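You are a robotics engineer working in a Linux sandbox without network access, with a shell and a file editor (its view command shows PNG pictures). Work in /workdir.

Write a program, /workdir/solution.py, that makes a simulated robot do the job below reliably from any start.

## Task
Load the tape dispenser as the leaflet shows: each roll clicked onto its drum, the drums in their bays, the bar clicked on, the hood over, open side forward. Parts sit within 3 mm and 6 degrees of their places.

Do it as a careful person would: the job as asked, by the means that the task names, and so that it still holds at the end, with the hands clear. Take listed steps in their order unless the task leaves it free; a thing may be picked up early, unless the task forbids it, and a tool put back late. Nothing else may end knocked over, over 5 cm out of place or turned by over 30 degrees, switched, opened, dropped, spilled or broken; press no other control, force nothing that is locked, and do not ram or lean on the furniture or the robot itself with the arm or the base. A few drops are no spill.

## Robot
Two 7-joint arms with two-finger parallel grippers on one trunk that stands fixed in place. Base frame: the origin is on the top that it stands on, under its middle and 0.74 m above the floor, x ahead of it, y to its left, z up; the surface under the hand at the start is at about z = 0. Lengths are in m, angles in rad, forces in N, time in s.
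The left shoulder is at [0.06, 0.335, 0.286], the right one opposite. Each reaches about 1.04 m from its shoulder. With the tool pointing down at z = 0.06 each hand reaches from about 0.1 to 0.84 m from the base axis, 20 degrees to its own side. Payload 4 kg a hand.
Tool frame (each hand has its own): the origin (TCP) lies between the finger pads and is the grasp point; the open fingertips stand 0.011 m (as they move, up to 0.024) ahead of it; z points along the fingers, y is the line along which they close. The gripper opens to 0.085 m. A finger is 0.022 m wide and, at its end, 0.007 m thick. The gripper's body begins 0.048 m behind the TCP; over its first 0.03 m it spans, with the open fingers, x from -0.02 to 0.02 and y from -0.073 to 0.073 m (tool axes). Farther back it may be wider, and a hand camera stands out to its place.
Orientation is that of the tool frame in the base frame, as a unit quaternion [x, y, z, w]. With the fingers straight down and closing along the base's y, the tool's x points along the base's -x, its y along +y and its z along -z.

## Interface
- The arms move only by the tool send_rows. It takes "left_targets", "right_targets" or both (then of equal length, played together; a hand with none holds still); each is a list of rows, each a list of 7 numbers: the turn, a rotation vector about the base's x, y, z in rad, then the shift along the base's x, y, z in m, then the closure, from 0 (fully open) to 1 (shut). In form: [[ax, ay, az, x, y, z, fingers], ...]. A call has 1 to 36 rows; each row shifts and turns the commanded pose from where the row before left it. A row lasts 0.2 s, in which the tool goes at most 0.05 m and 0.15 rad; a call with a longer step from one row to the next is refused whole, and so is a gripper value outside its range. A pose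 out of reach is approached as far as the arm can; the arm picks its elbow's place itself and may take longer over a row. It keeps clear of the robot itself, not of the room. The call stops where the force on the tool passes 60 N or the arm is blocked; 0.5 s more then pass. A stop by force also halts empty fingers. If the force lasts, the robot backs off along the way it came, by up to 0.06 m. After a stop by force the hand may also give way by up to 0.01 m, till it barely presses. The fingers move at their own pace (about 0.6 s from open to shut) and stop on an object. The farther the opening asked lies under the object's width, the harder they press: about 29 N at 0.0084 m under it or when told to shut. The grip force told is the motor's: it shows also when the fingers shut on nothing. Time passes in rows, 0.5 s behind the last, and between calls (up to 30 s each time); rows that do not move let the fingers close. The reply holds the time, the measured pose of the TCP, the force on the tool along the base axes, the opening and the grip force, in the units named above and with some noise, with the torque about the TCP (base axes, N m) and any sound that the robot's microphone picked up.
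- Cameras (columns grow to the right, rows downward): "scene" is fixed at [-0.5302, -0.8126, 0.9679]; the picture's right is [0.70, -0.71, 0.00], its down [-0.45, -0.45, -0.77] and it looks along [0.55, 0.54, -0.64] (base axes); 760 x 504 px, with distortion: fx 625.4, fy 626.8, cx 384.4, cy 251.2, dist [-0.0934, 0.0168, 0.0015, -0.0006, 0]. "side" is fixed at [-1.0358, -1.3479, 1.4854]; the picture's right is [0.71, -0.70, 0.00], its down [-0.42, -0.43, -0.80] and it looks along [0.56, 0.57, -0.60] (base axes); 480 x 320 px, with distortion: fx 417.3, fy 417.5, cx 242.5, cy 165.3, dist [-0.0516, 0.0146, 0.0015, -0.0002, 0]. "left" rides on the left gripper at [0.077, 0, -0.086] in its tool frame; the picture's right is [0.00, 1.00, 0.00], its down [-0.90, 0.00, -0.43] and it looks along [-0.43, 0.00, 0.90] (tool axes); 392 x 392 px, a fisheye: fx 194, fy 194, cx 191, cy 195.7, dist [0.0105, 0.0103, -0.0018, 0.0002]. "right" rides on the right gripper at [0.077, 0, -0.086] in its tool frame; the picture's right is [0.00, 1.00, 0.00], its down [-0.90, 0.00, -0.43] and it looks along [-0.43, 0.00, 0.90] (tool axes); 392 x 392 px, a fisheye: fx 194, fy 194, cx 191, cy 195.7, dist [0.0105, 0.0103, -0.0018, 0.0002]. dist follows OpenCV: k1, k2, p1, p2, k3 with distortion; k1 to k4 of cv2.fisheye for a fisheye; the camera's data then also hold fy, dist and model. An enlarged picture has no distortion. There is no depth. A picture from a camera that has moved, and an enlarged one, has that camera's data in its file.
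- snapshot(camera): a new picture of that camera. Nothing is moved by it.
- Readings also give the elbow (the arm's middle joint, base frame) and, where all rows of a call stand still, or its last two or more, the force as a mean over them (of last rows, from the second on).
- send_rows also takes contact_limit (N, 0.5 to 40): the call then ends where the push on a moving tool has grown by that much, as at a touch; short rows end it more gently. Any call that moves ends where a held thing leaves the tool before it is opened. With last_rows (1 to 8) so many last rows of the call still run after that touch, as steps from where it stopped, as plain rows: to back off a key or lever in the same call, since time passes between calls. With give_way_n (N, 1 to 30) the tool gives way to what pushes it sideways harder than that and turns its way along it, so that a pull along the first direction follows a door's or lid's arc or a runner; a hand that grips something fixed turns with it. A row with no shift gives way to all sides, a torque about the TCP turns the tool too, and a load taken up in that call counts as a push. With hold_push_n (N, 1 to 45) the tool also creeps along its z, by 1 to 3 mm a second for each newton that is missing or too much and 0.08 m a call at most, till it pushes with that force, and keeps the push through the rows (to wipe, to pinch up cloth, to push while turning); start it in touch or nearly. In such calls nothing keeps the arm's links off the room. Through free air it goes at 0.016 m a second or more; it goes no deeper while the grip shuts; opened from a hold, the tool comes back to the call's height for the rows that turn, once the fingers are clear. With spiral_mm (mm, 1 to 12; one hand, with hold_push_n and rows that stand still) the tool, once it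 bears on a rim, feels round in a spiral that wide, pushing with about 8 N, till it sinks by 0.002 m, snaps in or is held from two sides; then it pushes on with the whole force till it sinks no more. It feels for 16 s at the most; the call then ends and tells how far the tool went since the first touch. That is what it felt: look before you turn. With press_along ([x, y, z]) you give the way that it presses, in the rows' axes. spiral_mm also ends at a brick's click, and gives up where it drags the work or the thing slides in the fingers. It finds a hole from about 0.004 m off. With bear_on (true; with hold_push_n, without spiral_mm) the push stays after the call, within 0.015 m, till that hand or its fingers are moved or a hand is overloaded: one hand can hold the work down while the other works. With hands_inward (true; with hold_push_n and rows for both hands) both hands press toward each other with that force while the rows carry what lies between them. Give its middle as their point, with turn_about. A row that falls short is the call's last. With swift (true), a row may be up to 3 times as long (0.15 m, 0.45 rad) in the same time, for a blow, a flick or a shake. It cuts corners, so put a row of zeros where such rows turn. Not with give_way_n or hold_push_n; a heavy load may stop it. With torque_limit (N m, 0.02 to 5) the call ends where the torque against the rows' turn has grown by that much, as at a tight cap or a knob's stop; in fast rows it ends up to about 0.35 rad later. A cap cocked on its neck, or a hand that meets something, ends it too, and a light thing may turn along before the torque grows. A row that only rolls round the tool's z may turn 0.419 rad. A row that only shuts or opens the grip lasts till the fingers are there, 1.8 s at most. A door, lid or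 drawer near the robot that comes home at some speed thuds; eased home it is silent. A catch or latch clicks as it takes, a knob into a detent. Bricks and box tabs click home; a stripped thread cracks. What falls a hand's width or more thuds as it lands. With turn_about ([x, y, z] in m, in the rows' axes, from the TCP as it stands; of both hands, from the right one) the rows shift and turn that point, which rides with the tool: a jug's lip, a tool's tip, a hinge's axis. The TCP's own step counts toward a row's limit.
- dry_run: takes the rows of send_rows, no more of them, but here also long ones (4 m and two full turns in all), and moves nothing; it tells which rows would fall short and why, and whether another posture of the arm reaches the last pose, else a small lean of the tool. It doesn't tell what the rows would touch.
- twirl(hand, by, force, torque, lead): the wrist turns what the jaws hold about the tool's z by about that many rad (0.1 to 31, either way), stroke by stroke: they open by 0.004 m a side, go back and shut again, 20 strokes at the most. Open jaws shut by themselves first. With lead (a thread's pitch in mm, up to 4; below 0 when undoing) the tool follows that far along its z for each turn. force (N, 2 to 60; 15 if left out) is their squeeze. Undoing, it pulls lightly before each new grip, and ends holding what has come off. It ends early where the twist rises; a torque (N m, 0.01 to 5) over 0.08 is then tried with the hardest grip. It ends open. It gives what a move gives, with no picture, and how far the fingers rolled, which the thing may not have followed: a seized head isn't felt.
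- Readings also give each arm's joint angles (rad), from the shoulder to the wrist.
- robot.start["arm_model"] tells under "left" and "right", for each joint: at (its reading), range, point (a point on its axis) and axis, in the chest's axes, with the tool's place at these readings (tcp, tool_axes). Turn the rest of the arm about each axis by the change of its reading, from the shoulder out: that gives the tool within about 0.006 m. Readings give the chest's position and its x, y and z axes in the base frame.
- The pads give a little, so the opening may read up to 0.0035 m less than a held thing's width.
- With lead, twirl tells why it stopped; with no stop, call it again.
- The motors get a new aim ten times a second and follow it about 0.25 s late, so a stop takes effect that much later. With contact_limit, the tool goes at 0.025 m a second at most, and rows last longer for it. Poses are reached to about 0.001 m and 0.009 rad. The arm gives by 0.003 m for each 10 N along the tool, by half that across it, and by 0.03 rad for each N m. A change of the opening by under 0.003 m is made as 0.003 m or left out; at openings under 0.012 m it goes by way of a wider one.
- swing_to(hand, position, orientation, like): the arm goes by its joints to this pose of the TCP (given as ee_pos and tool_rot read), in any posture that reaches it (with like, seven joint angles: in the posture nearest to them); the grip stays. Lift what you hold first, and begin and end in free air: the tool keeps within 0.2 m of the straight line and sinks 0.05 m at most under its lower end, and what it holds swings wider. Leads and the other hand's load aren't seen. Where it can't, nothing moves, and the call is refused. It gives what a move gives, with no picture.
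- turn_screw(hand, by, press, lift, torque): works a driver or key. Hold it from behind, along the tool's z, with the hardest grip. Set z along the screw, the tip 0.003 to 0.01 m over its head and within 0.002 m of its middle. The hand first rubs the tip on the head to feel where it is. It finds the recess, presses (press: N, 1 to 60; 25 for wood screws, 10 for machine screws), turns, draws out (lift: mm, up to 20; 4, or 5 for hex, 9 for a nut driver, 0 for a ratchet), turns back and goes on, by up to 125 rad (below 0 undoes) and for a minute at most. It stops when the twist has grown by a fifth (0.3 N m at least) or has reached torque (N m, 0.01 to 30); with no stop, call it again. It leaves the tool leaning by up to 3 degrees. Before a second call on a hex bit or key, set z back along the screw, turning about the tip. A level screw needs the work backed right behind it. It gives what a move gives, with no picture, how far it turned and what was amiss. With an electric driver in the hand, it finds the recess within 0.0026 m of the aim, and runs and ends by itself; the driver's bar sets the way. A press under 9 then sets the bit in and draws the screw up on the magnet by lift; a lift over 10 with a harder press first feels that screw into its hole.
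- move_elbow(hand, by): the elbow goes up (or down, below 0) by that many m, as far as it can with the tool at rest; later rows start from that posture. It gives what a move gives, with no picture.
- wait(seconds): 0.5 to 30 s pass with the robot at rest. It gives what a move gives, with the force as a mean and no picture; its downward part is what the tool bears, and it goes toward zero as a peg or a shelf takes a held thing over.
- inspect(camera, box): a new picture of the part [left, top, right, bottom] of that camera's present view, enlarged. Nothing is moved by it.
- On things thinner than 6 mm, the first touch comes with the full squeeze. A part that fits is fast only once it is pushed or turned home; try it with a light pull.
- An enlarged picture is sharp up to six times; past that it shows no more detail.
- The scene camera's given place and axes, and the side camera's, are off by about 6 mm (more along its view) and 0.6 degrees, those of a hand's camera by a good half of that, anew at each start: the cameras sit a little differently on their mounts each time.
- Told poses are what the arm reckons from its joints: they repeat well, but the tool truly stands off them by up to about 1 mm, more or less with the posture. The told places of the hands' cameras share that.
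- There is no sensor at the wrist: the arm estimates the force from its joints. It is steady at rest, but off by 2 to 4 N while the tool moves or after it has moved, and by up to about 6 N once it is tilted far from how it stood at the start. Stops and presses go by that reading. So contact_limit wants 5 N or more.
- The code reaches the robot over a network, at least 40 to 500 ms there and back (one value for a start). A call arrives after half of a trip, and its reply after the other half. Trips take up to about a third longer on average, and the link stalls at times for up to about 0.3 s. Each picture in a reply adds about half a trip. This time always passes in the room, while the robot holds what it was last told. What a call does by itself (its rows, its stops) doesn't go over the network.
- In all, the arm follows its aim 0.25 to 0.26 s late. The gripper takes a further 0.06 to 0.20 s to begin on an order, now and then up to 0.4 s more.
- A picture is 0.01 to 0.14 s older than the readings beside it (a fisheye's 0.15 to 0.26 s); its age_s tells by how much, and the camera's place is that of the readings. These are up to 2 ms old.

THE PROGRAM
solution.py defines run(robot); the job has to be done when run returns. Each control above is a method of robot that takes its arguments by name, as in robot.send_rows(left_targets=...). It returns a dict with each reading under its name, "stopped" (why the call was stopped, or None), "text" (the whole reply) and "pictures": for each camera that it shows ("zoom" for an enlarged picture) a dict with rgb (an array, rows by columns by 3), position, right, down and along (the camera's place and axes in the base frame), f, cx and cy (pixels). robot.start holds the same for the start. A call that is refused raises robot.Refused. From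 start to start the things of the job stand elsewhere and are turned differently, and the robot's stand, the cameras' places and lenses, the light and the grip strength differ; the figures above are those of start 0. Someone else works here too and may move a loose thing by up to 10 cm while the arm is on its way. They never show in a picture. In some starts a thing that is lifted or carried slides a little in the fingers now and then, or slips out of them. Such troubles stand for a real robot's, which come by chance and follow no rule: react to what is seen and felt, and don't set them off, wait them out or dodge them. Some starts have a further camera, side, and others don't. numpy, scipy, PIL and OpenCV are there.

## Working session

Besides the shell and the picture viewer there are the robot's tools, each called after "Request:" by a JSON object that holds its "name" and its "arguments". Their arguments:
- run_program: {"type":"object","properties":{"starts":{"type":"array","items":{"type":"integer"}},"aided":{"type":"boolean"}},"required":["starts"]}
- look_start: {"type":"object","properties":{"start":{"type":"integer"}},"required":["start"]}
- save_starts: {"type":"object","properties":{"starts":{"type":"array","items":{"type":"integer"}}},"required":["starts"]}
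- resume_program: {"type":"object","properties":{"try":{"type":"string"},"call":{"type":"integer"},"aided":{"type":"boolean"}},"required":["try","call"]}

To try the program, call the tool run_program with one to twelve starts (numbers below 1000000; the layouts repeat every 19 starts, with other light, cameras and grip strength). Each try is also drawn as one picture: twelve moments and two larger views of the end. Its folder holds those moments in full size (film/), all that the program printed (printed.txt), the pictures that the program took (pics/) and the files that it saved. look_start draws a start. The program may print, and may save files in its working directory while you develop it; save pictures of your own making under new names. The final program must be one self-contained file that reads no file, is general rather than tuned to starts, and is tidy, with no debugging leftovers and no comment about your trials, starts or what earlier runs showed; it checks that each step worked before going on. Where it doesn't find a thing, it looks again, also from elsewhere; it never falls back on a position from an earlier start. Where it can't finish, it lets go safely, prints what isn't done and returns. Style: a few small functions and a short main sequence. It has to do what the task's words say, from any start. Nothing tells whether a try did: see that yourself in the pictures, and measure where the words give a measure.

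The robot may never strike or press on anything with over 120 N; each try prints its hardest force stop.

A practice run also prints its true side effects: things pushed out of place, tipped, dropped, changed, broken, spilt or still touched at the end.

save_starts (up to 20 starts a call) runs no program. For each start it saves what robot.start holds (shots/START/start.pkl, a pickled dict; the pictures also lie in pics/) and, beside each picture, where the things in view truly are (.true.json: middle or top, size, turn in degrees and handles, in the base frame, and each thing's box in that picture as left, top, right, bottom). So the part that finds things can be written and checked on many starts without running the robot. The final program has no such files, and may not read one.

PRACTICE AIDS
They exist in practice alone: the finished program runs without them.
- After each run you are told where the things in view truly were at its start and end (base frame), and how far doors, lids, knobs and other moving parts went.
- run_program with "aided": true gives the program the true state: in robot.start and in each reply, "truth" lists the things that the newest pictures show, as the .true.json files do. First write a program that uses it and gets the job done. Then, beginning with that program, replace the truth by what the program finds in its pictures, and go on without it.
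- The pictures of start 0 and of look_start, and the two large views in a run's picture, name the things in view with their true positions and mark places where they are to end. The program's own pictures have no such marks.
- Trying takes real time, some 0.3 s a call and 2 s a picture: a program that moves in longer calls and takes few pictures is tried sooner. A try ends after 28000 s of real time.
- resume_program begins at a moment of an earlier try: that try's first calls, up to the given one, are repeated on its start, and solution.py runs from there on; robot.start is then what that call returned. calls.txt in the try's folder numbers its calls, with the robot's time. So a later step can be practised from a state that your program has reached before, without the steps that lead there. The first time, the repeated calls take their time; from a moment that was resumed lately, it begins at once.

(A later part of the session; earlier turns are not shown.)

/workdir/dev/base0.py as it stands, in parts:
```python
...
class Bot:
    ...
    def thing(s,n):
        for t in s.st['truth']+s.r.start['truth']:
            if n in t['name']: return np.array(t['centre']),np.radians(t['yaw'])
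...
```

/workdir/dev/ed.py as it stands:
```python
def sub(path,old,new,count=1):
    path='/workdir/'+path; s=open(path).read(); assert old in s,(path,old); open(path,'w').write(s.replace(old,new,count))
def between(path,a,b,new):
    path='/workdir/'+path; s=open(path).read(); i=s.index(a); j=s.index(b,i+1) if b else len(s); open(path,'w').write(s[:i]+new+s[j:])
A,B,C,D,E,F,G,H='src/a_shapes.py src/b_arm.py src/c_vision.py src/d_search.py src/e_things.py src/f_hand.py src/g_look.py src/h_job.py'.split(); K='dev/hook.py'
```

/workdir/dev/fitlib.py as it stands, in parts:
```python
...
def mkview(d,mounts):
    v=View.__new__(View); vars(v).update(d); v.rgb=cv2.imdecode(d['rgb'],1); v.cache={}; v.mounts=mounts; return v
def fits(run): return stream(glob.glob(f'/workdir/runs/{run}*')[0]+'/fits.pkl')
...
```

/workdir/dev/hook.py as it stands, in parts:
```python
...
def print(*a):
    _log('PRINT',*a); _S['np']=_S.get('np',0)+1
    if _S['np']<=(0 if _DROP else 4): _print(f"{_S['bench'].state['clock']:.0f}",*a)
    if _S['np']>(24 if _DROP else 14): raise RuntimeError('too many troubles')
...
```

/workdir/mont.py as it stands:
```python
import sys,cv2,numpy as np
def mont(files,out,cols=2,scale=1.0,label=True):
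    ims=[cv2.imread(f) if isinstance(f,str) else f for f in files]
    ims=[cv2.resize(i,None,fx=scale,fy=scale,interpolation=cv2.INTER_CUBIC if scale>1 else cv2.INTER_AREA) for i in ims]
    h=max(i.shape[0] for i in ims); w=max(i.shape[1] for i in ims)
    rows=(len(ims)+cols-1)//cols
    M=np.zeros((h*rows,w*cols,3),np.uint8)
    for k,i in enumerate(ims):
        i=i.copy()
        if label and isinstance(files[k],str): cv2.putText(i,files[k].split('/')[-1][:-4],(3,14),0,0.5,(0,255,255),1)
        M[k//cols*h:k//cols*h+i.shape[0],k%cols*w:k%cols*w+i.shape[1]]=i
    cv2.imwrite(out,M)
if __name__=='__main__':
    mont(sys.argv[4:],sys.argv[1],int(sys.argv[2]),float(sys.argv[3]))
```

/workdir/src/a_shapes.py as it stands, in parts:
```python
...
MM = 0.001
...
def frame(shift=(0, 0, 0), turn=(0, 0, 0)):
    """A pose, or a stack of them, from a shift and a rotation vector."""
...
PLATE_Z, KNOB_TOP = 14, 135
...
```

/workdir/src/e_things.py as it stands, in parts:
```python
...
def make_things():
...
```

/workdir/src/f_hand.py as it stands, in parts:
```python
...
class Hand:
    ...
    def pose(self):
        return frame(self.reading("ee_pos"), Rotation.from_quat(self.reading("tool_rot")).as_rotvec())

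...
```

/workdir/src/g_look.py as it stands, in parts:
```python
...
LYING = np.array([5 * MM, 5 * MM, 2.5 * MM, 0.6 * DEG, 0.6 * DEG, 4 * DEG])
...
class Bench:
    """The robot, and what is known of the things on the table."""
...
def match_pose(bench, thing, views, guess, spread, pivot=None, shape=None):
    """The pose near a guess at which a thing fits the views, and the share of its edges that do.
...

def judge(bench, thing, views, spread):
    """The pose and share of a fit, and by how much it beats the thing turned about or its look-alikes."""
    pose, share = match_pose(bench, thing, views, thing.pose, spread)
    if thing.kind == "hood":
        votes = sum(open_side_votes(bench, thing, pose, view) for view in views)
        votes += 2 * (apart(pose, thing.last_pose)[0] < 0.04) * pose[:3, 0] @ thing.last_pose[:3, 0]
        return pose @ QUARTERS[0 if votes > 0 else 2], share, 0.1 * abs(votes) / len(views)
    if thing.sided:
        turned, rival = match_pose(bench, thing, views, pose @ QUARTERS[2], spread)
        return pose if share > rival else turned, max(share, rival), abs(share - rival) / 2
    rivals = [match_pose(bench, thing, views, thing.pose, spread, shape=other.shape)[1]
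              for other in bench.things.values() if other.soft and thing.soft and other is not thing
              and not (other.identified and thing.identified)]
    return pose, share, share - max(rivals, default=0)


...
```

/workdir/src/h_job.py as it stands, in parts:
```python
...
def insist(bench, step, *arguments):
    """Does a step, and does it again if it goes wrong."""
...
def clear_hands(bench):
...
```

```bash
cd /workdir; grep -n "PRINT" runs/053_start108/log.txt; awk '$1>=905' runs/053_start108/log.txt | grep -v "judge" | cut -c1-170 | head -120
```

```text
213:  327.8 PRINT the red drum isn't where it was; trying again
255:  403.0 PRINT the red drum slipped out; trying again
423:  708.7 PRINT the loaded blue drum slipped out; trying again
456:  787.6 PRINT the loaded blue drum slipped out; trying again
527:  949.9 PRINT the bar slipped out; trying again
543:  965.3 PRINT the bar slipped out; trying again
570: 1010.1 PRINT no way to carry the bar to its place; trying again
583: 1021.2 PRINT no way to carry the bar to its place; trying again
593: 1028.4 PRINT no way to carry the bar to its place; trying again
603: 1036.3 PRINT no way to carry the bar to its place; trying again
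613: 1043.4 PRINT no way to carry the bar to its place; trying again
623: 1051.4 PRINT no way to carry the bar to its place; trying again
633: 1058.6 PRINT no way to carry the bar to its place; trying again
643: 1066.6 PRINT no way to carry the bar to its place; trying again
653: 1074.5 PRINT no way to carry the bar to its place; trying again
  914.5 locate_load 30.8 37.5
  914.5   fit#174 loaded blue drum* r1 share 0.52 d [-0.5   1.18 -0.64] 0.8deg err [-0.23  2.55 -1.38] tilt 89.8/90 yaw 96.9/98.0 0.1s
  914.5   fit#175 loaded blue drum* r1 share 0.60 d [-0.69  1.83 -1.62] 0.7deg err [-0.41  3.19 -2.36] tilt 90.0/90 yaw 97.4/98.0 0.1s
  914.5   fit#176 dispenser r1 share 0.66 d [-0.48 -0.04 -0.51] 0.2deg err [0.04 0.28 0.74] tilt 0.3/0 yaw 7.8/8.0 0.1s
  914.5   fit#177 dispenser r1 share 0.66 d [-0.51 -0.05 -0.69] 0.3deg err [0.01 0.28 0.56] tilt 0.3/0 yaw 7.8/8.0 0.1s
  917.4 sink off [-0.32  0.19 82.84] [-0.2  -0.42  0.15]
  924.8  -> sink True off [-0.22  0.49 -2.56] [0.09 0.09 0.18] F [-0.4, -2.5, 1.9]
  924.8 locate_load 30.8 37.4
  924.8   fit#178 loaded blue drum* r1 share 0.67 d [ 0.3  -1.83  2.63] 1.0deg err [-0.73  0.45 -0.05] tilt 89.7/90 yaw 97.0/98.0 0.1s
  924.8   fit#179 loaded blue drum* r1 share 0.67 d [ 0.31 -1.95  2.93] 1.2deg err [-0.72  0.34  0.26] tilt 89.7/90 yaw 97.0/98.0 0.1s
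  924.8   fit#180 dispenser r1 share 0.65 d [-0.03  0.07  0.22] 0.1deg err [0.   0.35 0.95] tilt 0.3/0 yaw 7.8/8.0 0.1s
  924.8   fit#181 dispenser r1 share 0.65 d [-0.03  0.06  0.25] 0.1deg err [0.01 0.34 0.99] tilt 0.3/0 yaw 7.8/8.0 0.1s
  926.2 sink off [ 0.06 -0.28 26.06] [ 0.06 -0.05 -0.09]
  928.9  -> sink True off [ 0.06  0.52 -0.54] [ 0.39 -0.03 -0.09] F [-0.8, 2.2, 0.7]
  929.9   width right 30.8/37.7 -> 46.0/0.0
  932.8   fit#182 loaded blue drum r1 share 0.74 d [-0.13  0.37 -0.81] 1.4deg err [-0.83  0.16  0.21] tilt 90.0/90 yaw 98.4/98.0 0.1s
  932.8   offsets loaded blue drum 0.4 -0.8 0.7
  932.8   offsets bar 353.7 -53.9 66.5
  932.8 pick bar
  934.5 travel right [-0.76  0.34  0.    2.18 -0.15  1.14 -0.17] [ 0.21 -0.42  0.16] 30deg
  943.3   fit#183 bar r1 share 0.97 d [-0.54  1.02  0.16] 0.1deg err [-0.9   1.13 -0.51] tilt 0.2/0 yaw 121.3/121.0 0.1s
  945.2   fit#184 bar r1 share 0.96 d [0.44 0.06 0.46] 0.1deg err [-0.45  1.19 -0.05] tilt 0.1/0 yaw 121.3/121.0 0.1s
  947.6   hold off [0.65 0.22 0.41] [-0.77  0.7  -0.02  2.28 -0.19  0.68 -0.09]
  948.6   width right 28.8/0.0 -> 16.0/38.8
  949.9    ! send_rows stopped in row 5 (right hand): the held thing left the tool; the commanded pose is now the  
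  949.9 PRINT the bar slipped out; trying again
  952.7 find bar
  952.7 study bar [ 0.21 -0.41  0.03]
  952.7   fit#185 bar r1 share 0.83 d [  1.88  -3.3  -11.33] 3.6deg err [ 2.   -1.95  7.82] tilt 3.5/0 yaw 121.4/121.0 0.1s
  952.7  -> study True
  952.7   offsets bar 355.7 -45.4 66.4
  952.7 pick bar
  954.6   width right 0.0/31.0 -> 28.8/0.0
  954.6 travel right [-0.77  0.27  0.    2.2  -0.15  1.12 -0.15] [ 0.21 -0.42  0.17] 27deg
  956.3   fit#186 bar r1 share 0.87 d [-0.67  1.45 -1.58] 0.7deg err [ 1.33 -0.5   6.23] tilt 3.0/0 yaw 121.2/121.0 0.1s
  958.4   fit#187 bar r1 share 0.98 d [-0.3   0.8  -4.36] 1.8deg err [1.03 0.3  1.88] tilt 1.6/0 yaw 121.5/121.0 0.1s
  960.9   hold off [-0.29  0.47 -0.87] [-0.78  0.68  0.    2.29 -0.23  0.67 -0.02]
  962.1   width right 28.8/0.0 -> 16.0/38.7
  965.3    ! send_rows stopped in row 8 (right hand): the held thing left the tool; the commanded pose is now the  
  965.3 PRINT the bar slipped out; trying again
  966.2 find bar
  966.2 travel right [-0.62  0.08 -0.    1.94 -0.03  1.51  0.04] [ 0.23 -0.44  0.28] 22deg
  968.7 travel right [0.78 0.27 0.   2.04 0.4  1.47 0.89] [ 0.27 -0.29  0.25] 42deg
  974.5 travel right [-2.17  0.14 -0.    2.22 -0.41  1.42 -0.89] [ 0.1  -0.49  0.25] 42deg
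  984.8 travel left [ 0.58  0.98 -0.    0.63 -0.7   1.73  1.41] [ 0.46 -0.17  0.28] 42deg
  989.7   cands [(0.462, 0.19, -0.43), (0.216, -0.06, -0.44), (0.186, -0.06, -0.57), (0.171, 0.01, -0.47)] 1.3s
  989.7 examine bar [ 0.19 -0.43  0.01]
  989.7 travel right [-1.16  0.16 -0.    2.2  -0.36  1.04 -1.79] [ 0.23 -0.49  0.19] 22deg
  995.2 travel right [-0.13  0.52  0.    1.89  0.09  1.45 -0.54] [ 0.27 -0.38  0.18] 42deg
 1000.3 travel right [0.66 0.27 0.   2.34 0.51 1.17 0.82] [ 0.24 -0.37  0.19] 42deg
 1010.1   fit#188 bar r3 share 0.60 d [4.02 3.23 6.98] 17.7deg err [2.7  2.24 4.98] tilt 17.6/90 yaw 117.2/117.0 0.2s
 1010.1   fit#189 bar r3 share 0.61 d [0.63 0.15 1.73] 0.5deg err [2.69 2.26 4.98] tilt 18.2/90 yaw -62.8/117.0 0.2s
 1010.1   fit#190 bar r3 share 0.60 d [ 0.06 -0.45 -2.93] 12.5deg err [2.48 1.58 0.34] tilt 107.4/90 yaw -62.7/117.0 0.2s
 1010.1   fit#191 bar r3 share 0.61 d [ 0.28 -0.14  1.62] 1.5deg err [2.69 2.26 4.97] tilt 18.2/90 yaw -62.8/117.0 0.2s
 1010.1   fit#192 bar r3 share 0.61 d [1.62 1.07 2.48] 2.4deg err [2.69 2.26 4.98] tilt 18.1/90 yaw -62.8/117.0 0.2s
 1010.1   fit#193 bar r3 share 0.61 d [1.17 0.08 1.88] 5.7deg err [2.69 2.25 4.98] tilt 18.0/90 yaw -62.8/117.0 0.2s
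 1010.1   fit#194 bar r3 share 0.58 d [-0.73 -0.57 -4.98] 14.6deg err [2.35 1.56 0.39] tilt 106.6/90 yaw 117.3/117.0 0.2s
 1010.1   fit#195 bar r3 share 0.61 d [-0.35  1.68  1.71] 1.4deg err [2.7  2.25 4.97] tilt 18.2/90 yaw 117.2/117.0 0.2s
 1010.1   fit#196 bar r3 share 0.61 d [1.72 0.84 3.83] 4.0deg err [2.69 2.25 4.97] tilt 18.1/90 yaw -62.8/117.0 0.2s
 1010.1 study bar [ 0.2  -0.43  0.01]
 1010.1   fit#197 bar r3 share 0.61 d [-0.    0.01  0.  ] 0.0deg err [2.69 2.26 4.98] tilt 18.2/90 yaw -62.8/117.0 0.2s
 1010.1  -> study True
 1010.1   offsets bar 367.8 -46.2 72.6
 1010.1 pick bar
 1010.1 PRINT no way to carry the bar to its place; trying again
 1010.1 find bar
 1010.1 study bar [ 0.2  -0.43  0.01]
 1010.1   fit#198 bar r1 share 0.70 d [0.18 0.47 0.73] 3.9deg err [2.87 2.73 5.71] tilt 22.0/90 yaw -62.6/117.0 0.1s
 1010.1 travel right [-0.68  0.1  -0.    2.18 -0.01  1.24  0.1 ] [ 0.19 -0.43  0.21] 22deg
 1021.2   fit#199 bar r2 share 0.60 d [ 0.12 -0.04  0.24] 3.9deg err [2.81 2.22 5.22] tilt 22.1/90 yaw -62.6/117.0 0.1s
 1021.2  -> study True
 1021.2   offsets bar 367.9 -46.0 73.4
 1021.2 pick bar
 1021.2 PRINT no way to carry the bar to its place; trying again
 1021.2 find bar
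 1021.2 study bar [ 0.2  -0.43  0.01]
 1021.2 travel right [0.66 0.26 0.   2.32 0.5  1.2  0.84] [ 0.24 -0.36  0.2 ] 42deg
 1028.4   fit#200 bar r2 share 0.61 d [ 0.04 -0.21 -0.32] 0.2deg err [2.85 2.01 4.89] tilt 22.0/90 yaw -62.7/117.0 0.1s
 1028.4  -> study True
 1028.4   offsets bar 368.1 -46.3 73.4
 1028.4 pick bar
 1028.4 PRINT no way to carry the bar to its place; trying again
 1028.4 find bar
 1028.4 study bar [ 0.2  -0.43  0.01]
 1028.4 travel right [-0.68  0.1  -0.    2.18 -0.01  1.24  0.1 ] [ 0.19 -0.43  0.21] 22deg
 1036.3   fit#201 bar r2 share 0.60 d [-0.23 -0.13 -0.24] 0.3deg err [2.62 1.88 4.65] tilt 21.8/90 yaw -62.6/117.0 0.1s
 1036.3  -> study True
 1036.3   offsets bar 368.2 -46.6 73.2
 1036.3 pick bar
 1036.3 PRINT no way to carry the bar to its place; trying again
 1036.3 find bar
 1036.3 study bar [ 0.2  -0.43  0.01]
 1036.3 travel right [0.66 0.26 0.   2.32 0.5  1.2  0.84] [ 0.24 -0.36  0.2 ] 42deg
 1043.4   fit#202 bar r2 share 0.62 d [ 0.17 -0.01  0.73] 0.5deg err [2.79 1.87 5.39] tilt 22.1/90 yaw -62.8/117.0 0.1s
 1043.4  -> study True
 1043.4   offsets bar 368.2 -45.8 73.6
 1043.4 pick bar
 1043.4 PRINT no way to carry the bar to its place; trying again
 1043.4 find bar
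 1043.4 study bar [ 0.2  -0.43  0.01]
 1043.4 travel right [-0.69  0.1  -0.    2.18 -0.01  1.24  0.1 ] [ 0.19 -0.43  0.21] 22deg
 1051.4   fit#203 bar r2 share 0.61 d [ 0.19 -0.35 -0.03] 0.2deg err [2.99 1.52 5.36] tilt 22.2/90 yaw -62.7/117.0 0.1s
 1051.4  -> study True
 1051.4   offsets bar 368.5 -45.9 73.5
 1051.4 pick bar
 1051.4 PRINT no way to carry the bar to its place; trying again
 1051.4 find bar
 1051.4 study bar [ 0.2  -0.43  0.01]
 1051.4 travel right [0.66 0.26 0.   2.32 0.5  1.2  0.84] [ 0.24 -0.36  0.2 ] 42deg
 1058.6   fit#204 bar r2 share 0.60 d [-0.08  0.18 -0.99] 0.3deg err [2.91 1.7  4.37] tilt 21.9/90 yaw -62.8/117.0 0.1s
 1058.6  -> study True
 1058.6   offsets bar 368.4 -46.8 73.5
 1058.6 pick bar
 1058.6 PRINT no way to carry the bar to its place; trying again
 1058.6 find bar
 1058.6 study bar [ 0.2  -0.43  0.01]
 1058.6 travel right [-0.69  0.1  -0.    2.18 -0.01  1.24  0.1 ] [ 0.19 -0.43  0.21] 22deg
 1066.6   fit#205 bar r2 share 0.59 d [-0.06 -0.17  0.28] 0.3deg err [2.85 1.53 4.66] tilt 22.0/90 yaw -62.6/117.0 0.1s
 1066.6  -> study True
 1066.6   offsets bar 368.5 -46.6 73.3
```

```bash
cd /workdir; cat dev/fitlib.py; python3 mont.py view/m.png 4 0.6 runs/053_start108/f185.jpg runs/053_start108/f189.jpg runs/053_start108/f190.jpg runs/053_start108/f199.jpg
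```

```text
import pickle,glob,sys,numpy as np,cv2
exec(''.join(open(f).read() for f in sorted(glob.glob('/workdir/src/*.py'))))
np.set_printoptions(suppress=True,linewidth=200,precision=2)
def stream(p):
    if not __import__("os").path.exists(p): return []
    out=[]
    with open(p,'rb') as f:
        while True:
            try: out.append(pickle.load(f))
            except EOFError: return out
def mkview(d,mounts):
    v=View.__new__(View); vars(v).update(d); v.rgb=cv2.imdecode(d['rgb'],1); v.cache={}; v.mounts=mounts; return v
def fits(run): return stream(glob.glob(f'/workdir/runs/{run}*')[0]+'/fits.pkl')
def stretch(rgb,s=1.5):
    im=cv2.resize(rgb[:,:,::-1],None,fx=s,fy=s,interpolation=cv2.INTER_CUBIC).astype(np.float32)
    g=cv2.GaussianBlur(im,(0,0),40); return (128+2.5*(im-g)).clip(0,255).astype(np.uint8)
```

View /workdir/view/m.png

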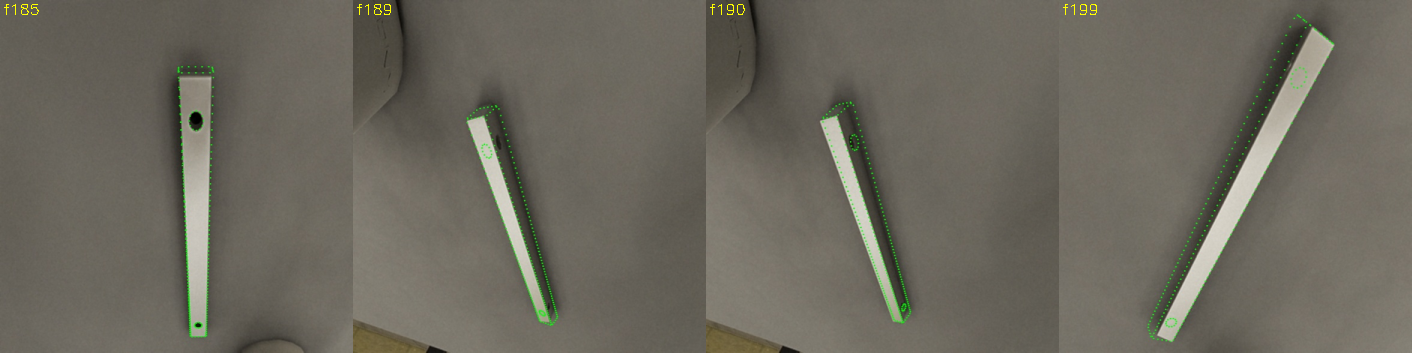

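```bash
cd /workdir; cat > dev/barfit.py <<'E'
exec(open('/workdir/dev/fitlib.py').read())
class B:
    unhidden=Bench.unhidden
b=B(); b.things=make_things(); bar=b.things['bar']
runs=sys.argv[1:]
for run in runs:
  for f in fits(run):
    if f['name']!='bar' or f['pivot'] is not None or f['spread'][3]<0.1 or f['truth'] is None: continue
    for k,p in f['things'].items(): b.things[k].pose=p
    views=[mkview(v,f['mounts']) for v in f['views']]; pose=f['pose']; t=f['truth']
    out=f"{run} #{f['n']} v{len(views)} true tilt {t['tilt']} z {t['centre'][2]*1000:.0f} | free {f['share']:.2f} {np.degrees(np.arccos(pose[2,2])):.0f} {(pose[:3,3]-t['centre'])*1000}"
    for rest,_ in bar.rests:
        g=frame(pose[:3,3]*(1,1,0),np.arctan2(pose[1,0],pose[0,0])*Z)@rest
        p,s=match_pose(b,bar,views,g,LYING); out+=f" | {s:.2f} {np.degrees(np.arccos(p[2,2])):.0f} {(p[:3,3]-t['centre'])*1000}"
    print(out)
E
python3 dev/barfit.py 053_start108 050_start76 051_start92 044_start55 045_start55 2>&1 | cut -c1-220
```

```text
053_start108 #185 v1 true tilt 0 z 6 | free 0.83 4 [ 2.   -1.95  7.82] | 0.96 0 [ 0.46  0.59 -0.04] | 0.71 89 [13.15  6.83  1.86]
053_start108 #188 v3 true tilt 90 z 8 | free 0.60 18 [2.7  2.24 4.98] | 0.47 0 [1.7  1.45 2.28] | 0.72 90 [-0.21  0.25  0.53]
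053_start108 #189 v3 true tilt 90 z 8 | free 0.61 18 [2.69 2.26 4.98] | 0.47 0 [1.7  1.45 2.28] | 0.72 90 [-0.21  0.25  0.53]
053_start108 #190 v3 true tilt 90 z 8 | free 0.60 107 [2.48 1.58 0.34] | 0.47 0 [1.7  1.45 2.28] | 0.72 90 [-0.21  0.24  0.53]
053_start108 #191 v3 true tilt 90 z 8 | free 0.61 18 [2.69 2.26 4.97] | 0.47 0 [1.7  1.45 2.28] | 0.72 90 [-0.21  0.25  0.53]
053_start108 #192 v3 true tilt 90 z 8 | free 0.61 18 [2.69 2.26 4.98] | 0.47 0 [1.7  1.45 2.28] | 0.72 90 [-0.21  0.25  0.53]
053_start108 #193 v3 true tilt 90 z 8 | free 0.61 18 [2.69 2.25 4.98] | 0.47 0 [1.7  1.45 2.28] | 0.72 90 [-0.21  0.24  0.53]
053_start108 #194 v3 true tilt 90 z 8 | free 0.58 107 [2.35 1.56 0.39] | 0.47 0 [1.7  1.45 2.28] | 0.72 90 [-0.21  0.24  0.53]
053_start108 #195 v3 true tilt 90 z 8 | free 0.61 18 [2.7  2.25 4.97] | 0.47 0 [1.7  1.45 2.28] | 0.72 90 [-0.21  0.24  0.53]
053_start108 #196 v3 true tilt 90 z 8 | free 0.61 18 [2.69 2.25 4.97] | 0.47 0 [1.7  1.45 2.28] | 0.72 90 [-0.21  0.25  0.53]
053_start108 #197 v3 true tilt 90 z 8 | free 0.61 18 [2.69 2.26 4.98] | 0.47 0 [1.7  1.45 2.28] | 0.72 90 [-0.21  0.25  0.53]
053_start108 #198 v1 true tilt 90 z 8 | free 0.70 22 [2.87 2.73 5.71] | 0.50 0 [ 1.13 -0.06  0.13] | 0.92 90 [-0.5  -0.65 -0.71]
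053_start108 #199 v2 true tilt 90 z 8 | free 0.60 22 [2.81 2.22 5.22] | 0.50 0 [1.3  1.44 1.59] | 0.77 90 [-0.54  0.43  0.11]
053_start108 #200 v2 true tilt 90 z 8 | free 0.61 22 [2.85 2.01 4.89] | 0.53 0 [1.48 1.23 1.59] | 0.81 90 [-0.4   0.21  0.  ]
053_start108 #201 v2 true tilt 90 z 8 | free 0.60 22 [2.62 1.88 4.65] | 0.52 0 [1.23 1.09 1.31] | 0.80 90 [-0.59  0.05 -0.24]
053_start108 #202 v2 true tilt 90 z 8 | free 0.62 22 [2.79 1.87 5.39] | 0.55 0 [1.29 1.11 1.85] | 0.81 90 [-0.47 -0.01  0.45]
053_start108 #203 v2 true tilt 90 z 8 | free 0.61 22 [2.99 1.52 5.36] | 0.55 0 [1.55 0.71 1.95] | 0.81 90 [-0.34 -0.29  0.36]
053_start108 #204 v2 true tilt 90 z 8 | free 0.60 22 [2.91 1.7  4.37] | 0.53 0 [1.5  0.9  1.01] | 0.79 90 [-0.35 -0.07 -0.48]
053_start108 #205 v2 true tilt 90 z 8 | free 0.59 22 [2.85 1.53 4.66] | 0.52 0 [1.4  0.73 1.2 ] | 0.80 90 [-0.44 -0.22 -0.32]
053_start108 #206 v2 true tilt 90 z 8 | free 0.60 21 [2.29 1.31 2.11] | 0.50 0 [ 0.83  0.61 -1.23] | 0.78 90 [-0.85 -0.57 -0.55]
050_start76 #3 v1 true tilt 0 z 6 | free 0.39 178 [ 1.04  0.99 61.23] | 0.96 0 [-0.74  0.85 -0.21] | 0.66 90 [-0.53 -2.09  1.21]
050_start76 #4 v2 true tilt 0 z 6 | free 0.41 163 [ 5.8  -2.07 53.19] | 0.77 0 [-0.18  0.45  3.05] | 0.51 90 [-2.07 -0.13 11.9 ]
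050_start76 #5 v3 true tilt 0 z 6 | free 0.27 163 [ 7.41 -3.55 53.01] | 0.66 0 [0.15 0.78 0.63] | 0.57 91 [-1.24 -0.97  1.49]
050_start76 #6 v3 true tilt 0 z 6 | free 0.75 5 [-0.44  0.06  0.54] | 0.76 1 [-0.1   0.44  0.5 ] | 0.51 90 [2.41 0.6  1.17]
050_start76 #7 v3 true tilt 0 z 6 | free 0.57 6 [0.62 0.6  1.31] | 0.76 1 [-0.09  0.44  0.5 ] | 0.51 90 [2.43 0.59 1.15]
050_start76 #8 v3 true tilt 0 z 6 | free 0.76 2 [-0.15  0.36  0.52] | 0.76 1 [-0.09  0.44  0.5 ] | 0.51 90 [2.41 0.6  1.16]
050_start76 #9 v3 true tilt 0 z 6 | free 0.76 2 [-0.15  0.36  0.52] | 0.76 1 [-0.1   0.44  0.5 ] | 0.51 90 [2.42 0.6  1.17]
050_start76 #10 v3 true tilt 0 z 6 | free 0.76 2 [-0.15  0.35  0.53] | 0.76 1 [-0.1   0.44  0.5 ] | 0.51 90 [2.41 0.6  1.18]
050_start76 #11 v3 true tilt 0 z 6 | free 0.77 2 [-0.17  0.35  0.52] | 0.76 1 [-0.1   0.44  0.5 ] | 0.51 90 [2.41 0.6  1.18]
050_start76 #12 v3 true tilt 0 z 6 | free 0.76 2 [-0.16  0.36  0.52] | 0.76 1 [-0.1   0.44  0.5 ] | 0.51 90 [2.43 0.59 1.15]
050_start76 #13 v3 true tilt 0 z 6 | free 0.76 2 [-0.16  0.35  0.53] | 0.76 1 [-0.1   0.44  0.5 ] | 0.51 90 [2.42 0.6  1.17]
050_start76 #14 v3 true tilt 0 z 6 | free 0.76 5 [-0.42  0.08  0.54] | 0.76 1 [-0.1   0.44  0.5 ] | 0.51 90 [2.41 0.61 1.15]
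050_start76 #15 v3 true tilt 0 z 6 | free 0.75 5 [-0.45  0.05  0.54] | 0.76 1 [-0.1   0.44  0.5 ] | 0.52 90 [2.42 0.59 1.18]
051_start92 #134 v1 true tilt 0 z 6 | free 0.93 2 [-1.61 -1.47  4.82] | 0.98 0 [-1.05 -0.32 -0.37] | 0.67 91 [-15.42   1.73   1.68]
044_start55 #149 v1 true tilt 0 z 6 | free 0.36 5 [ 5.28  1.09 94.27] | 0.97 0 [-0.21 -0.48 -0.96] | 0.47 90 [ 2.14 -2.28  1.11]
044_start55 #150 v2 true tilt 0 z 6 | free 0.25 4 [ 9.91  6.83 94.02] | 0.84 0 [ 0.26 -0.53 -0.74] | 0.53 90 [1.87 1.36 1.53]
044_start55 #151 v3 true tilt 0 z 6 | free 0.25 3 [-1.35  3.27 69.02] | 0.76 1 [ 0.03 -0.32  1.34] | 0.58 89 [-0.45  1.32  1.61]
044_start55 #152 v3 true tilt 0 z 6 | free 0.74 0 [-0.85 -0.39 -0.01] | 0.69 0 [-0.88 -0.46  0.04] | 0.33 90 [-1.72 -0.21  1.35]
044_start55 #153 v3 true tilt 0 z 6 | free 0.74 12 [-1.45 -1.94  1.  ] | 0.69 0 [-0.88 -0.47  0.04] | 0.40 90 [-1.3  -2.22  1.49]
044_start55 #154 v3 true tilt 0 z 6 | free 0.71 13 [-1.48 -1.98  1.04] | 0.69 0 [-0.88 -0.46  0.04] | 0.29 90 [-1.66 -0.41  1.09]
044_start55 #155 v3 true tilt 0 z 6 | free 0.74 12 [-1.45 -1.94  0.85] | 0.69 0 [-0.88 -0.47  0.04] | 0.29 90 [-1.66 -0.37  1.15]
044_start55 #156 v3 true tilt 0 z 6 | free 0.74 12 [-1.45 -1.95  1.  ] | 0.69 0 [-0.88 -0.46  0.04] | 0.45 90 [-1.26 -2.33  1.43]
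044_start55 #157 v3 true tilt 0 z 6 | free 0.75 12 [-1.41 -1.9   0.95] | 0.69 0 [-0.88 -0.46  0.04] | 0.29 90 [-1.65 -0.38  1.14]
044_start55 #158 v3 true tilt 0 z 6 | free 0.74 11 [-1.34 -1.77  0.73] | 0.70 0 [-0.88 -0.46  0.04] | 0.46 90 [-1.26 -2.32  1.43]
044_start55 #159 v3 true tilt 0 z 6 | free 0.70 13 [-1.51 -2.03  1.11] | 0.70 0 [-0.88 -0.46  0.04] | 0.29 90 [-1.66 -0.42  1.08]
044_start55 #160 v3 true tilt 0 z 6 | free 0.74 11 [-1.35 -1.77  0.73] | 0.69 0 [-0.88 -0.46  0.04] | 0.29 90 [-1.65 -0.38  1.14]
044_start55 #161 v3 true tilt 0 z 6 | free 0.73 12 [-1.46 -1.96  1.02] | 0.70 0 [-0.88 -0.46  0.04] | 0.28 90 [-1.38 -1.67  1.76]
044_start55 #162 v2 true tilt 0 z 6 | free 0.86 5 [ 0.35 -1.21  0.91] | 0.75 0 [ 0.27 -0.62 -0.43] | 0.38 90 [0.52 0.24 1.91]
044_start55 #165 v3 true tilt 0 z 6 | free 0.87 1 [ 0.56 -0.61 -0.54] | 0.87 0 [ 0.57 -0.49 -0.52] | 0.61 90 [-1.14  1.46  1.08]
044_start55 #166 v3 true tilt 0 z 6 | free 0.86 1 [ 0.55 -0.6  -0.55] | 0.87 0 [ 0.57 -0.49 -0.52] | 0.61 90 [-1.14  1.46  1.08]
044_start55 #167 v3 true tilt 0 z 6 | free 0.87 1 [ 0.55 -0.61 -0.55] | 0.87 0 [ 0.57 -0.49 -0.52] | 0.61 90 [-1.14  1.46  1.08]
044_start55 #168 v3 true tilt 0 z 6 | free 0.87 1 [ 0.56 -0.61 -0.54] | 0.87 0 [ 0.57 -0.49 -0.52] | 0.61 90 [-1.13  1.46  1.09]
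044_start55 #169 v3 true tilt 0 z 6 | free 0.87 2 [ 0.55 -0.61 -0.56] | 0.87 0 [ 0.57 -0.49 -0.52] | 0.61 90 [-1.14  1.46  1.08]
044_start55 #170 v3 true tilt 0 z 6 | free 0.87 1 [ 0.55 -0.61 -0.55] | 0.87 0 [ 0.57 -0.49 -0.52] | 0.61 90 [-1.14  1.46  1.07]
044_start55 #171 v3 true tilt 0 z 6 | free 0.87 1 [ 0.55 -0.61 -0.55] | 0.87 0 [ 0.57 -0.49 -0.52] | 0.61 90 [-1.14  1.46  1.08]
044_start55 #172 v3 true tilt 0 z 6 | free 0.87 2 [ 0.55 -0.61 -0.56] | 0.87 0 [ 0.57 -0.49 -0.52] | 0.61 90 [-1.14  1.46  1.08]
044_start55 #173 v3 true tilt 0 z 6 | free 0.86 1 [ 0.55 -0.61 -0.56] | 0.87 0 [ 0.57 -0.49 -0.52] | 0.61 90 [-1.14  1.46  1.07]
044_start55 #174 v3 true tilt 0 z 6 | free 0.87 1 [ 0.56 -0.61 -0.54] | 0.87 0 [ 0.57 -0.49 -0.52] | 0.61 90 [-1.14  1.46  1.07]
Traceback (most recent call last):
  File "/workdir/dev/barfit.py", line 7, in <module>
    for f in fits(run):
             ~~~~^^^^^
  File "<string>", line 13, in fits
IndexError: list index out of range
```

```bash
cd /workdir; python3 - <<'E'
exec(open('/workdir/dev/ed.py').read())
sub(G,'''def judge(bench, thing, views, spread):
''','''def match_lying(bench, bar, views, pose):
    """The best fit of the bar flat or on edge, on the table or on a plate, under a supposed pose."""
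    heading = np.arctan2(pose[1, 0], pose[0, 0]) * Z
    guesses = [frame((*pose[:2, 3], z * MM), heading) @ rest for rest, _ in bar.rests for z in (0, PLATE_Z)]
    return max((match_pose(bench, bar, views, guess, LYING) for guess in guesses), key=lambda f: f[1])


def judge(bench, thing, views, spread):
''')
sub(G,'''    pose, share = match_pose(bench, thing, views, thing.pose, spread)
    if thing.kind == "hood":
''','''    pose, share = match_pose(bench, thing, views, thing.pose, spread)
    if thing.kind == "bar":
        # Its shadow can pass for one of its faces, so a pose in which it can rest counts for more.
        lying = match_lying(bench, thing, views, pose)
        pose, share = lying if lying[1] > share - 0.12 else (pose, share)
    if thing.kind == "hood":
''')
E
cat > dev/body.py <<'E'
def body(b):
    insist(b,fit_bar); clear_hands(b)
E
python3 dev/res.py 053_start108 1010.1 dev/body.py
```

```text
053_start108 call 532 at 1010.1
```

Request:
{"name": "resume_program", "arguments": {"try": "053_start108", "call": 532, "aided": true}}

```text
start 108: the program ran to its end; ended at 1109 s after 59 calls; force stops 0; side effects: none; picture: runs/054_start108/film.png
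truly, at the start (base frame, m): bench tape dispenser middle [0.225, 0.008, 0.042], turned 8.0 degrees; yellow drum middle [0.37, 0.41, 0.023], turned -93.0 degrees; red drum middle [0.406, 0.057, 0.025], turned 16.0 degrees; blue drum middle [0.358, 0.207, 0.035], turned -93.0 degrees; clear dust hood middle [0.448, -0.298, 0.068], turned -86.0 degrees; narrow tape roll middle [0.199, 0.349, 0.006], turned 144.0 degrees; medium tape roll middle [0.12, 0.185, 0.012], turned -64.0 degrees; wide tape roll middle [0.321, -0.264, 0.018], turned -95.0 degrees; tape rest bar middle [0.211, -0.414, 0.006], turned 121.0 degrees; leaflet middle [0.603, 0.036, 0.133], turned -87.0 degrees
truly, at the end (base frame, m): bench tape dispenser middle [0.225, 0.008, 0.042], turned 8.0 degrees; yellow drum middle [0.164, 0.017, 0.07], turned 98.0 degrees; red drum middle [0.211, 0.022, 0.07], turned 98.0 degrees; blue drum middle [0.271, 0.031, 0.07], turned 98.0 degrees; clear dust hood middle [0.448, -0.298, 0.068], turned -86.0 degrees; narrow tape roll middle [0.164, 0.017, 0.07], turned -82.0 degrees; medium tape roll middle [0.211, 0.022, 0.07], turned 98.0 degrees; wide tape roll middle [0.271, 0.031, 0.07], turned 98.0 degrees; tape rest bar middle [0.234, -0.061, 0.058], turned 8.0 degrees; leaflet middle [0.603, 0.036, 0.133], turned -87.0 degrees; loading board middle [0.365, 0.309, 0.007], turned -94.0 degrees
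troubles 0
```

```bash
cd /workdir; cat > solution.py <<'E'
def run(robot):
    s = robot.start
    print(s.get("stopped"), s["clock"], s["left_ee_pos"], s["right_ee_pos"], s["left_ft_force"], s["right_ft_force"])
E
```

```text
(no output)
```

Request:
{"name": "resume_program", "arguments": {"try": "052_start108", "call": 285}}

```text
start 108: the program ran to its end; ended at 519 s after 0 calls; force stops 1, the hardest at 60 N; side effects: feed roll medium is still touched; picture: runs/055_start108/film.png
truly, at the start (base frame, m): bench tape dispenser middle [0.225, 0.008, 0.042], turned 8.0 degrees; yellow drum middle [0.37, 0.41, 0.023], turned -93.0 degrees; red drum middle [0.406, 0.057, 0.025], turned 16.0 degrees; blue drum middle [0.358, 0.207, 0.035], turned -93.0 degrees; clear dust hood middle [0.448, -0.298, 0.068], turned -86.0 degrees; narrow tape roll middle [0.199, 0.349, 0.006], turned 144.0 degrees; medium tape roll middle [0.12, 0.185, 0.012], turned -64.0 degrees; wide tape roll middle [0.321, -0.264, 0.018], turned -95.0 degrees; tape rest bar middle [0.211, -0.414, 0.006], turned 121.0 degrees; leaflet middle [0.603, 0.036, 0.133], turned -87.0 degrees
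truly, at the end (base frame, m): bench tape dispenser middle [0.225, 0.008, 0.042], turned 8.0 degrees; yellow drum middle [0.163, 0.017, 0.07], turned -83.0 degrees; red drum middle [0.211, 0.023, 0.07], turned -82.0 degrees; blue drum middle [0.358, 0.206, 0.035], turned -94.0 degrees; clear dust hood middle [0.448, -0.298, 0.068], turned -86.0 degrees; narrow tape roll middle [0.163, 0.017, 0.07], turned 97.0 degrees; medium tape roll middle [0.211, 0.023, 0.07], turned 98.0 degrees; wide tape roll middle [0.321, -0.264, 0.018], turned -95.0 degrees; tape rest bar middle [0.211, -0.414, 0.006], turned 121.0 degrees; loading board middle [0.365, 0.308, 0.007], turned -94.0 degrees; leaflet middle [0.603, 0.036, 0.133], turned -87.0 degrees
stopped in row 6 (right hand): the force on the tool changed by as much as was asked; the commanded pose now lies on the row's line, as far along as the tool got 519.4 [0.3322, 0.3285, 0.4017] [0.21, 0.0272, 0.1276] [0.0, -0.9, -0.7] [-0.2, -3.7, 2.7]
```

Request:
{"name": "resume_program", "arguments": {"try": "052_start108", "call": 129}}

```text
start 108: the program ran to its end; ended at 263 s after 0 calls; force stops 0; side effects: none; picture: runs/056_start108/film.png
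truly, at the start (base frame, m): bench tape dispenser middle [0.225, 0.008, 0.042], turned 8.0 degrees; yellow drum middle [0.37, 0.41, 0.023], turned -93.0 degrees; red drum middle [0.406, 0.057, 0.025], turned 16.0 degrees; blue drum middle [0.358, 0.207, 0.035], turned -93.0 degrees; clear dust hood middle [0.448, -0.298, 0.068], turned -86.0 degrees; narrow tape roll middle [0.199, 0.349, 0.006], turned 144.0 degrees; medium tape roll middle [0.12, 0.185, 0.012], turned -64.0 degrees; wide tape roll middle [0.321, -0.264, 0.018], turned -95.0 degrees; tape rest bar middle [0.211, -0.414, 0.006], turned 121.0 degrees; leaflet middle [0.603, 0.036, 0.133], turned -87.0 degrees
truly, at the end (base frame, m): bench tape dispenser middle [0.225, 0.008, 0.042], turned 8.0 degrees; yellow drum middle [0.371, 0.41, 0.023], turned -93.0 degrees; red drum middle [0.406, 0.057, 0.025], turned 16.0 degrees; blue drum middle [0.358, 0.207, 0.035], turned -93.0 degrees; clear dust hood middle [0.448, -0.298, 0.068], turned -86.0 degrees; narrow tape roll middle [0.371, 0.41, 0.023], turned 95.0 degrees; medium tape roll middle [0.12, 0.185, 0.012], turned -64.0 degrees; wide tape roll middle [0.321, -0.264, 0.018], turned -95.0 degrees; tape rest bar middle [0.211, -0.414, 0.006], turned 121.0 degrees; loading board middle [0.364, 0.309, 0.007], turned -93.0 degrees; sealed tape carton middle [0.61, 0.53, 0.055], turned -84.0 degrees; leaflet middle [0.603, 0.036, 0.133], turned -87.0 degrees
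None 263.5 [0.3703, 0.4101, 0.1325] [0.3323, -0.3288, 0.4017] [-0.4, -0.4, -0.1] [1.3, 0.2, 1.3]
```

Request:
{"name": "resume_program", "arguments": {"try": "052_start108", "call": 240}}

```text
start 108: the program ran to its end; ended at 437 s after 0 calls; force stops 0; side effects: feed drum medium is still touched; feed roll medium is still touched; picture: runs/057_start108/film.png
truly, at the start (base frame, m): bench tape dispenser middle [0.225, 0.008, 0.042], turned 8.0 degrees; yellow drum middle [0.37, 0.41, 0.023], turned -93.0 degrees; red drum middle [0.406, 0.057, 0.025], turned 16.0 degrees; blue drum middle [0.358, 0.207, 0.035], turned -93.0 degrees; clear dust hood middle [0.448, -0.298, 0.068], turned -86.0 degrees; narrow tape roll middle [0.199, 0.349, 0.006], turned 144.0 degrees; medium tape roll middle [0.12, 0.185, 0.012], turned -64.0 degrees; wide tape roll middle [0.321, -0.264, 0.018], turned -95.0 degrees; tape rest bar middle [0.211, -0.414, 0.006], turned 121.0 degrees; leaflet middle [0.603, 0.036, 0.133], turned -87.0 degrees
truly, at the end (base frame, m): bench tape dispenser middle [0.225, 0.008, 0.042], turned 8.0 degrees; yellow drum middle [0.163, 0.017, 0.07], turned -83.0 degrees; red drum middle [0.384, 0.416, 0.039], turned 92.0 degrees; blue drum middle [0.358, 0.207, 0.035], turned -93.0 degrees; clear dust hood middle [0.448, -0.298, 0.068], turned -86.0 degrees; narrow tape roll middle [0.163, 0.017, 0.07], turned 97.0 degrees; medium tape roll middle [0.363, 0.428, 0.047], turned 22.0 degrees; wide tape roll middle [0.321, -0.264, 0.018], turned -95.0 degrees; tape rest bar middle [0.211, -0.414, 0.006], turned 121.0 degrees; loading board middle [0.364, 0.309, 0.007], turned -93.0 degrees; sealed tape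 carton middle [0.61, 0.53, 0.055], turned -84.0 degrees; leaflet middle [0.603, 0.036, 0.133], turned -87.0 degrees
None 436.6 [0.3713, 0.4092, 0.0303] [0.3193, -0.2481, 0.402] [0.4, 0.3, 6.8] [0.9, -0.1, -1.0]
```

```bash
cd /workdir; ls runs/057_start108 runs/057_start108/pics runs/057_start108/film; sed -n 232,250p runs/052_start108/calls.txt; ls runs/052_start108/pics | sed -n 130,175p | tr '\n' ' '
```

```text
runs/057_start108:
calls.txt
film
film.png
printed.txt
solution.py

runs/057_start108/film:
00_261s.png
01_283s.png
02_299s.png
03_316s.png
04_334s.png
05_353s.png
06_353s.png
07_372s.png
08_392s.png
09_414s.png
10_437s.png
11_437s.png
232 425.1 s send_rows
233 425.2 s inspect
234 426.9 s send_rows
235 429.2 s swing_to
236 430.1 s send_rows
237 430.2 s inspect
238 431.2 s send_rows
239 435.9 s send_rows
240 437.4 s send_rows
241 438.7 s send_rows
242 441.1 s send_rows
243 442.4 s swing_to
244 443.2 s send_rows
245 443.2 s inspect
246 445.3 s send_rows
247 445.4 s inspect
248 446.5 s send_rows
249 448.1 s send_rows
250 449.0 s send_rows
234_zoom.png 240_zoom.json 240_zoom.png 242_zoom.json 242_zoom.png 251_zoom.json 251_zoom.png 252_zoom.json 252_zoom.png 258_zoom.json 258_zoom.png 259_zoom.json 259_zoom.png 268_zoom.json 268_zoom.png 272_zoom.json 272_zoom.png 281_zoom.json 281_zoom.png 283_zoom.json 283_zoom.png 293_zoom.json 293_zoom.png 298_zoom.json 298_zoom.png 300_zoom.json 300_zoom.png 312_zoom.json 312_zoom.png 313_zoom.json 313_zoom.png 318_zoom.json 318_zoom.png 319_zoom.json 319_zoom.png 326_zoom.json 326_zoom.png 327_zoom.json 327_zoom.png 334_zoom.json 334_zoom.png 342_zoom.json 342_zoom.png 344_zoom.json 344_zoom.png 352_zoom.json ls: cannot access 'runs/057_start108/pics': No such file or directory
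```

View /workdir/runs/057_start108/film.png

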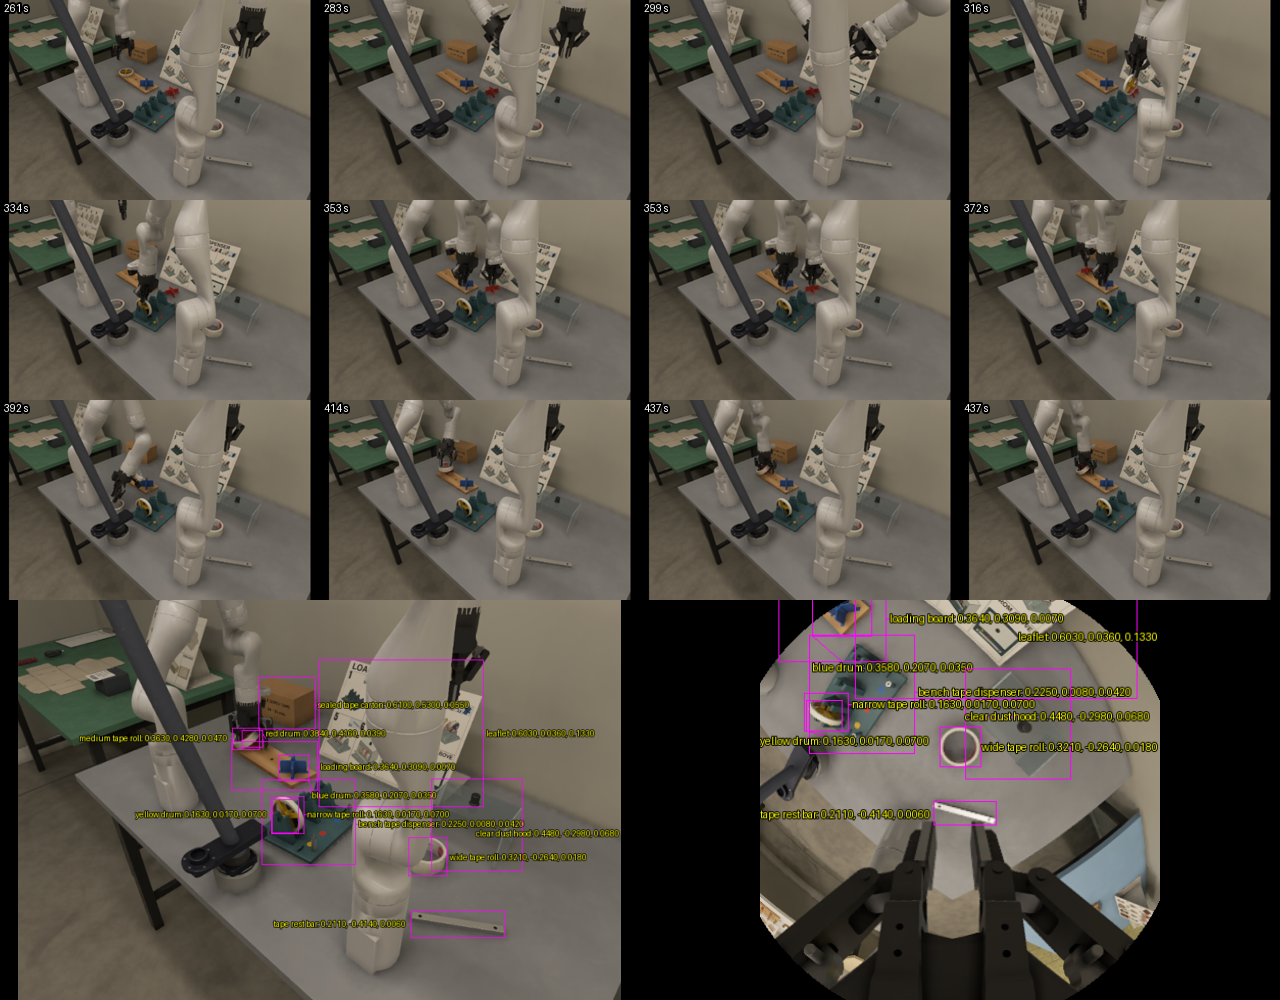

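```bash
cd /workdir; wc -l runs/05[2567]_start108/calls.txt; paste <(sed -n 120,290p runs/052_start108/calls.txt) <(sed -n 120,290p runs/055_start108/calls.txt) <(sed -n 120,290p runs/057_start108/calls.txt) | awk 'NR%8==0 || (NR>104 && NR<124)'; cat runs/052_start108/pics/312_zoom.json | head -c 600
```

```text
  477 runs/052_start108/calls.txt
  285 runs/055_start108/calls.txt
  129 runs/056_start108/calls.txt
  240 runs/057_start108/calls.txt
 1131 total
127 260.1 s send_rows	127 260.1 s send_rows	127 260.1 s send_rows
135 268.6 s send_rows	135 268.6 s send_rows	135 268.6 s send_rows
143 288.0 s swing_to	143 288.0 s swing_to	143 288.0 s swing_to
151 300.3 s send_rows	151 300.3 s send_rows	151 300.3 s send_rows
159 319.7 s send_rows	159 319.7 s send_rows	159 319.7 s send_rows
167 330.3 s inspect	167 330.3 s inspect	167 330.3 s inspect
175 345.3 s swing_to	175 345.3 s swing_to	175 345.3 s swing_to
183 352.8 s send_rows	183 352.8 s send_rows	183 352.8 s send_rows
191 362.4 s send_rows	191 362.4 s send_rows	191 362.5 s send_rows
199 377.4 s send_rows	199 377.4 s send_rows	199 376.8 s send_rows
207 390.2 s inspect	207 390.2 s inspect	207 389.7 s inspect
215 403.8 s swing_to	215 403.8 s swing_to	215 403.3 s swing_to
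223 414.7 s inspect	223 414.7 s inspect	223 414.2 s inspect
224 414.9 s inspect	224 414.9 s inspect	224 414.3 s inspect
225 415.8 s send_rows	225 415.8 s send_rows	225 415.3 s send_rows
226 416.6 s send_rows	226 416.6 s send_rows	226 416.0 s send_rows
227 417.3 s send_rows	227 417.3 s send_rows	227 416.8 s send_rows
228 419.3 s send_rows	228 419.3 s send_rows	228 418.8 s send_rows
229 421.2 s send_rows	229 421.2 s send_rows	229 420.1 s send_rows
230 422.4 s send_rows	230 422.4 s send_rows	230 421.3 s send_rows
231 423.9 s send_rows	231 423.9 s send_rows	231 422.8 s send_rows
232 425.1 s send_rows	232 425.1 s send_rows	232 424.0 s send_rows
233 425.2 s inspect	233 425.2 s inspect	233 424.1 s inspect
234 426.9 s send_rows	234 426.9 s send_rows	234 425.8 s send_rows
235 429.2 s swing_to	235 429.2 s swing_to	235 428.2 s swing_to
236 430.1 s send_rows	236 430.1 s send_rows	236 429.1 s send_rows
237 430.2 s inspect	237 430.2 s inspect	237 429.2 s inspect
238 431.2 s send_rows	238 431.2 s send_rows	238 430.3 s send_rows
239 435.9 s send_rows	239 435.9 s send_rows	239 435.0 s send_rows
240 437.4 s send_rows	240 437.4 s send_rows	240 436.6 s send_rows
241 438.7 s send_rows	241 438.7 s send_rows	
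242 441.1 s send_rows	242 441.1 s send_rows	
247 445.4 s inspect	247 445.4 s inspect	
255 465.7 s swing_to	255 465.7 s swing_to	
263 477.5 s inspect	263 477.5 s inspect	
271 499.5 s swing_to	271 499.5 s swing_to	
279 513.4 s send_rows	279 513.4 s send_rows	
287 520.6 s inspect		
{"position": [0.1973, 0.1084, 0.3151], "right": [0.9889, 0.1483, 0.0073], "down": [0.1247, -0.856, 0.5018], "along": [0.0807, -0.4953, -0.865], "f": 448.1, "cx": 214.6, "cy": 173.2, "age_s": 0.201}
```

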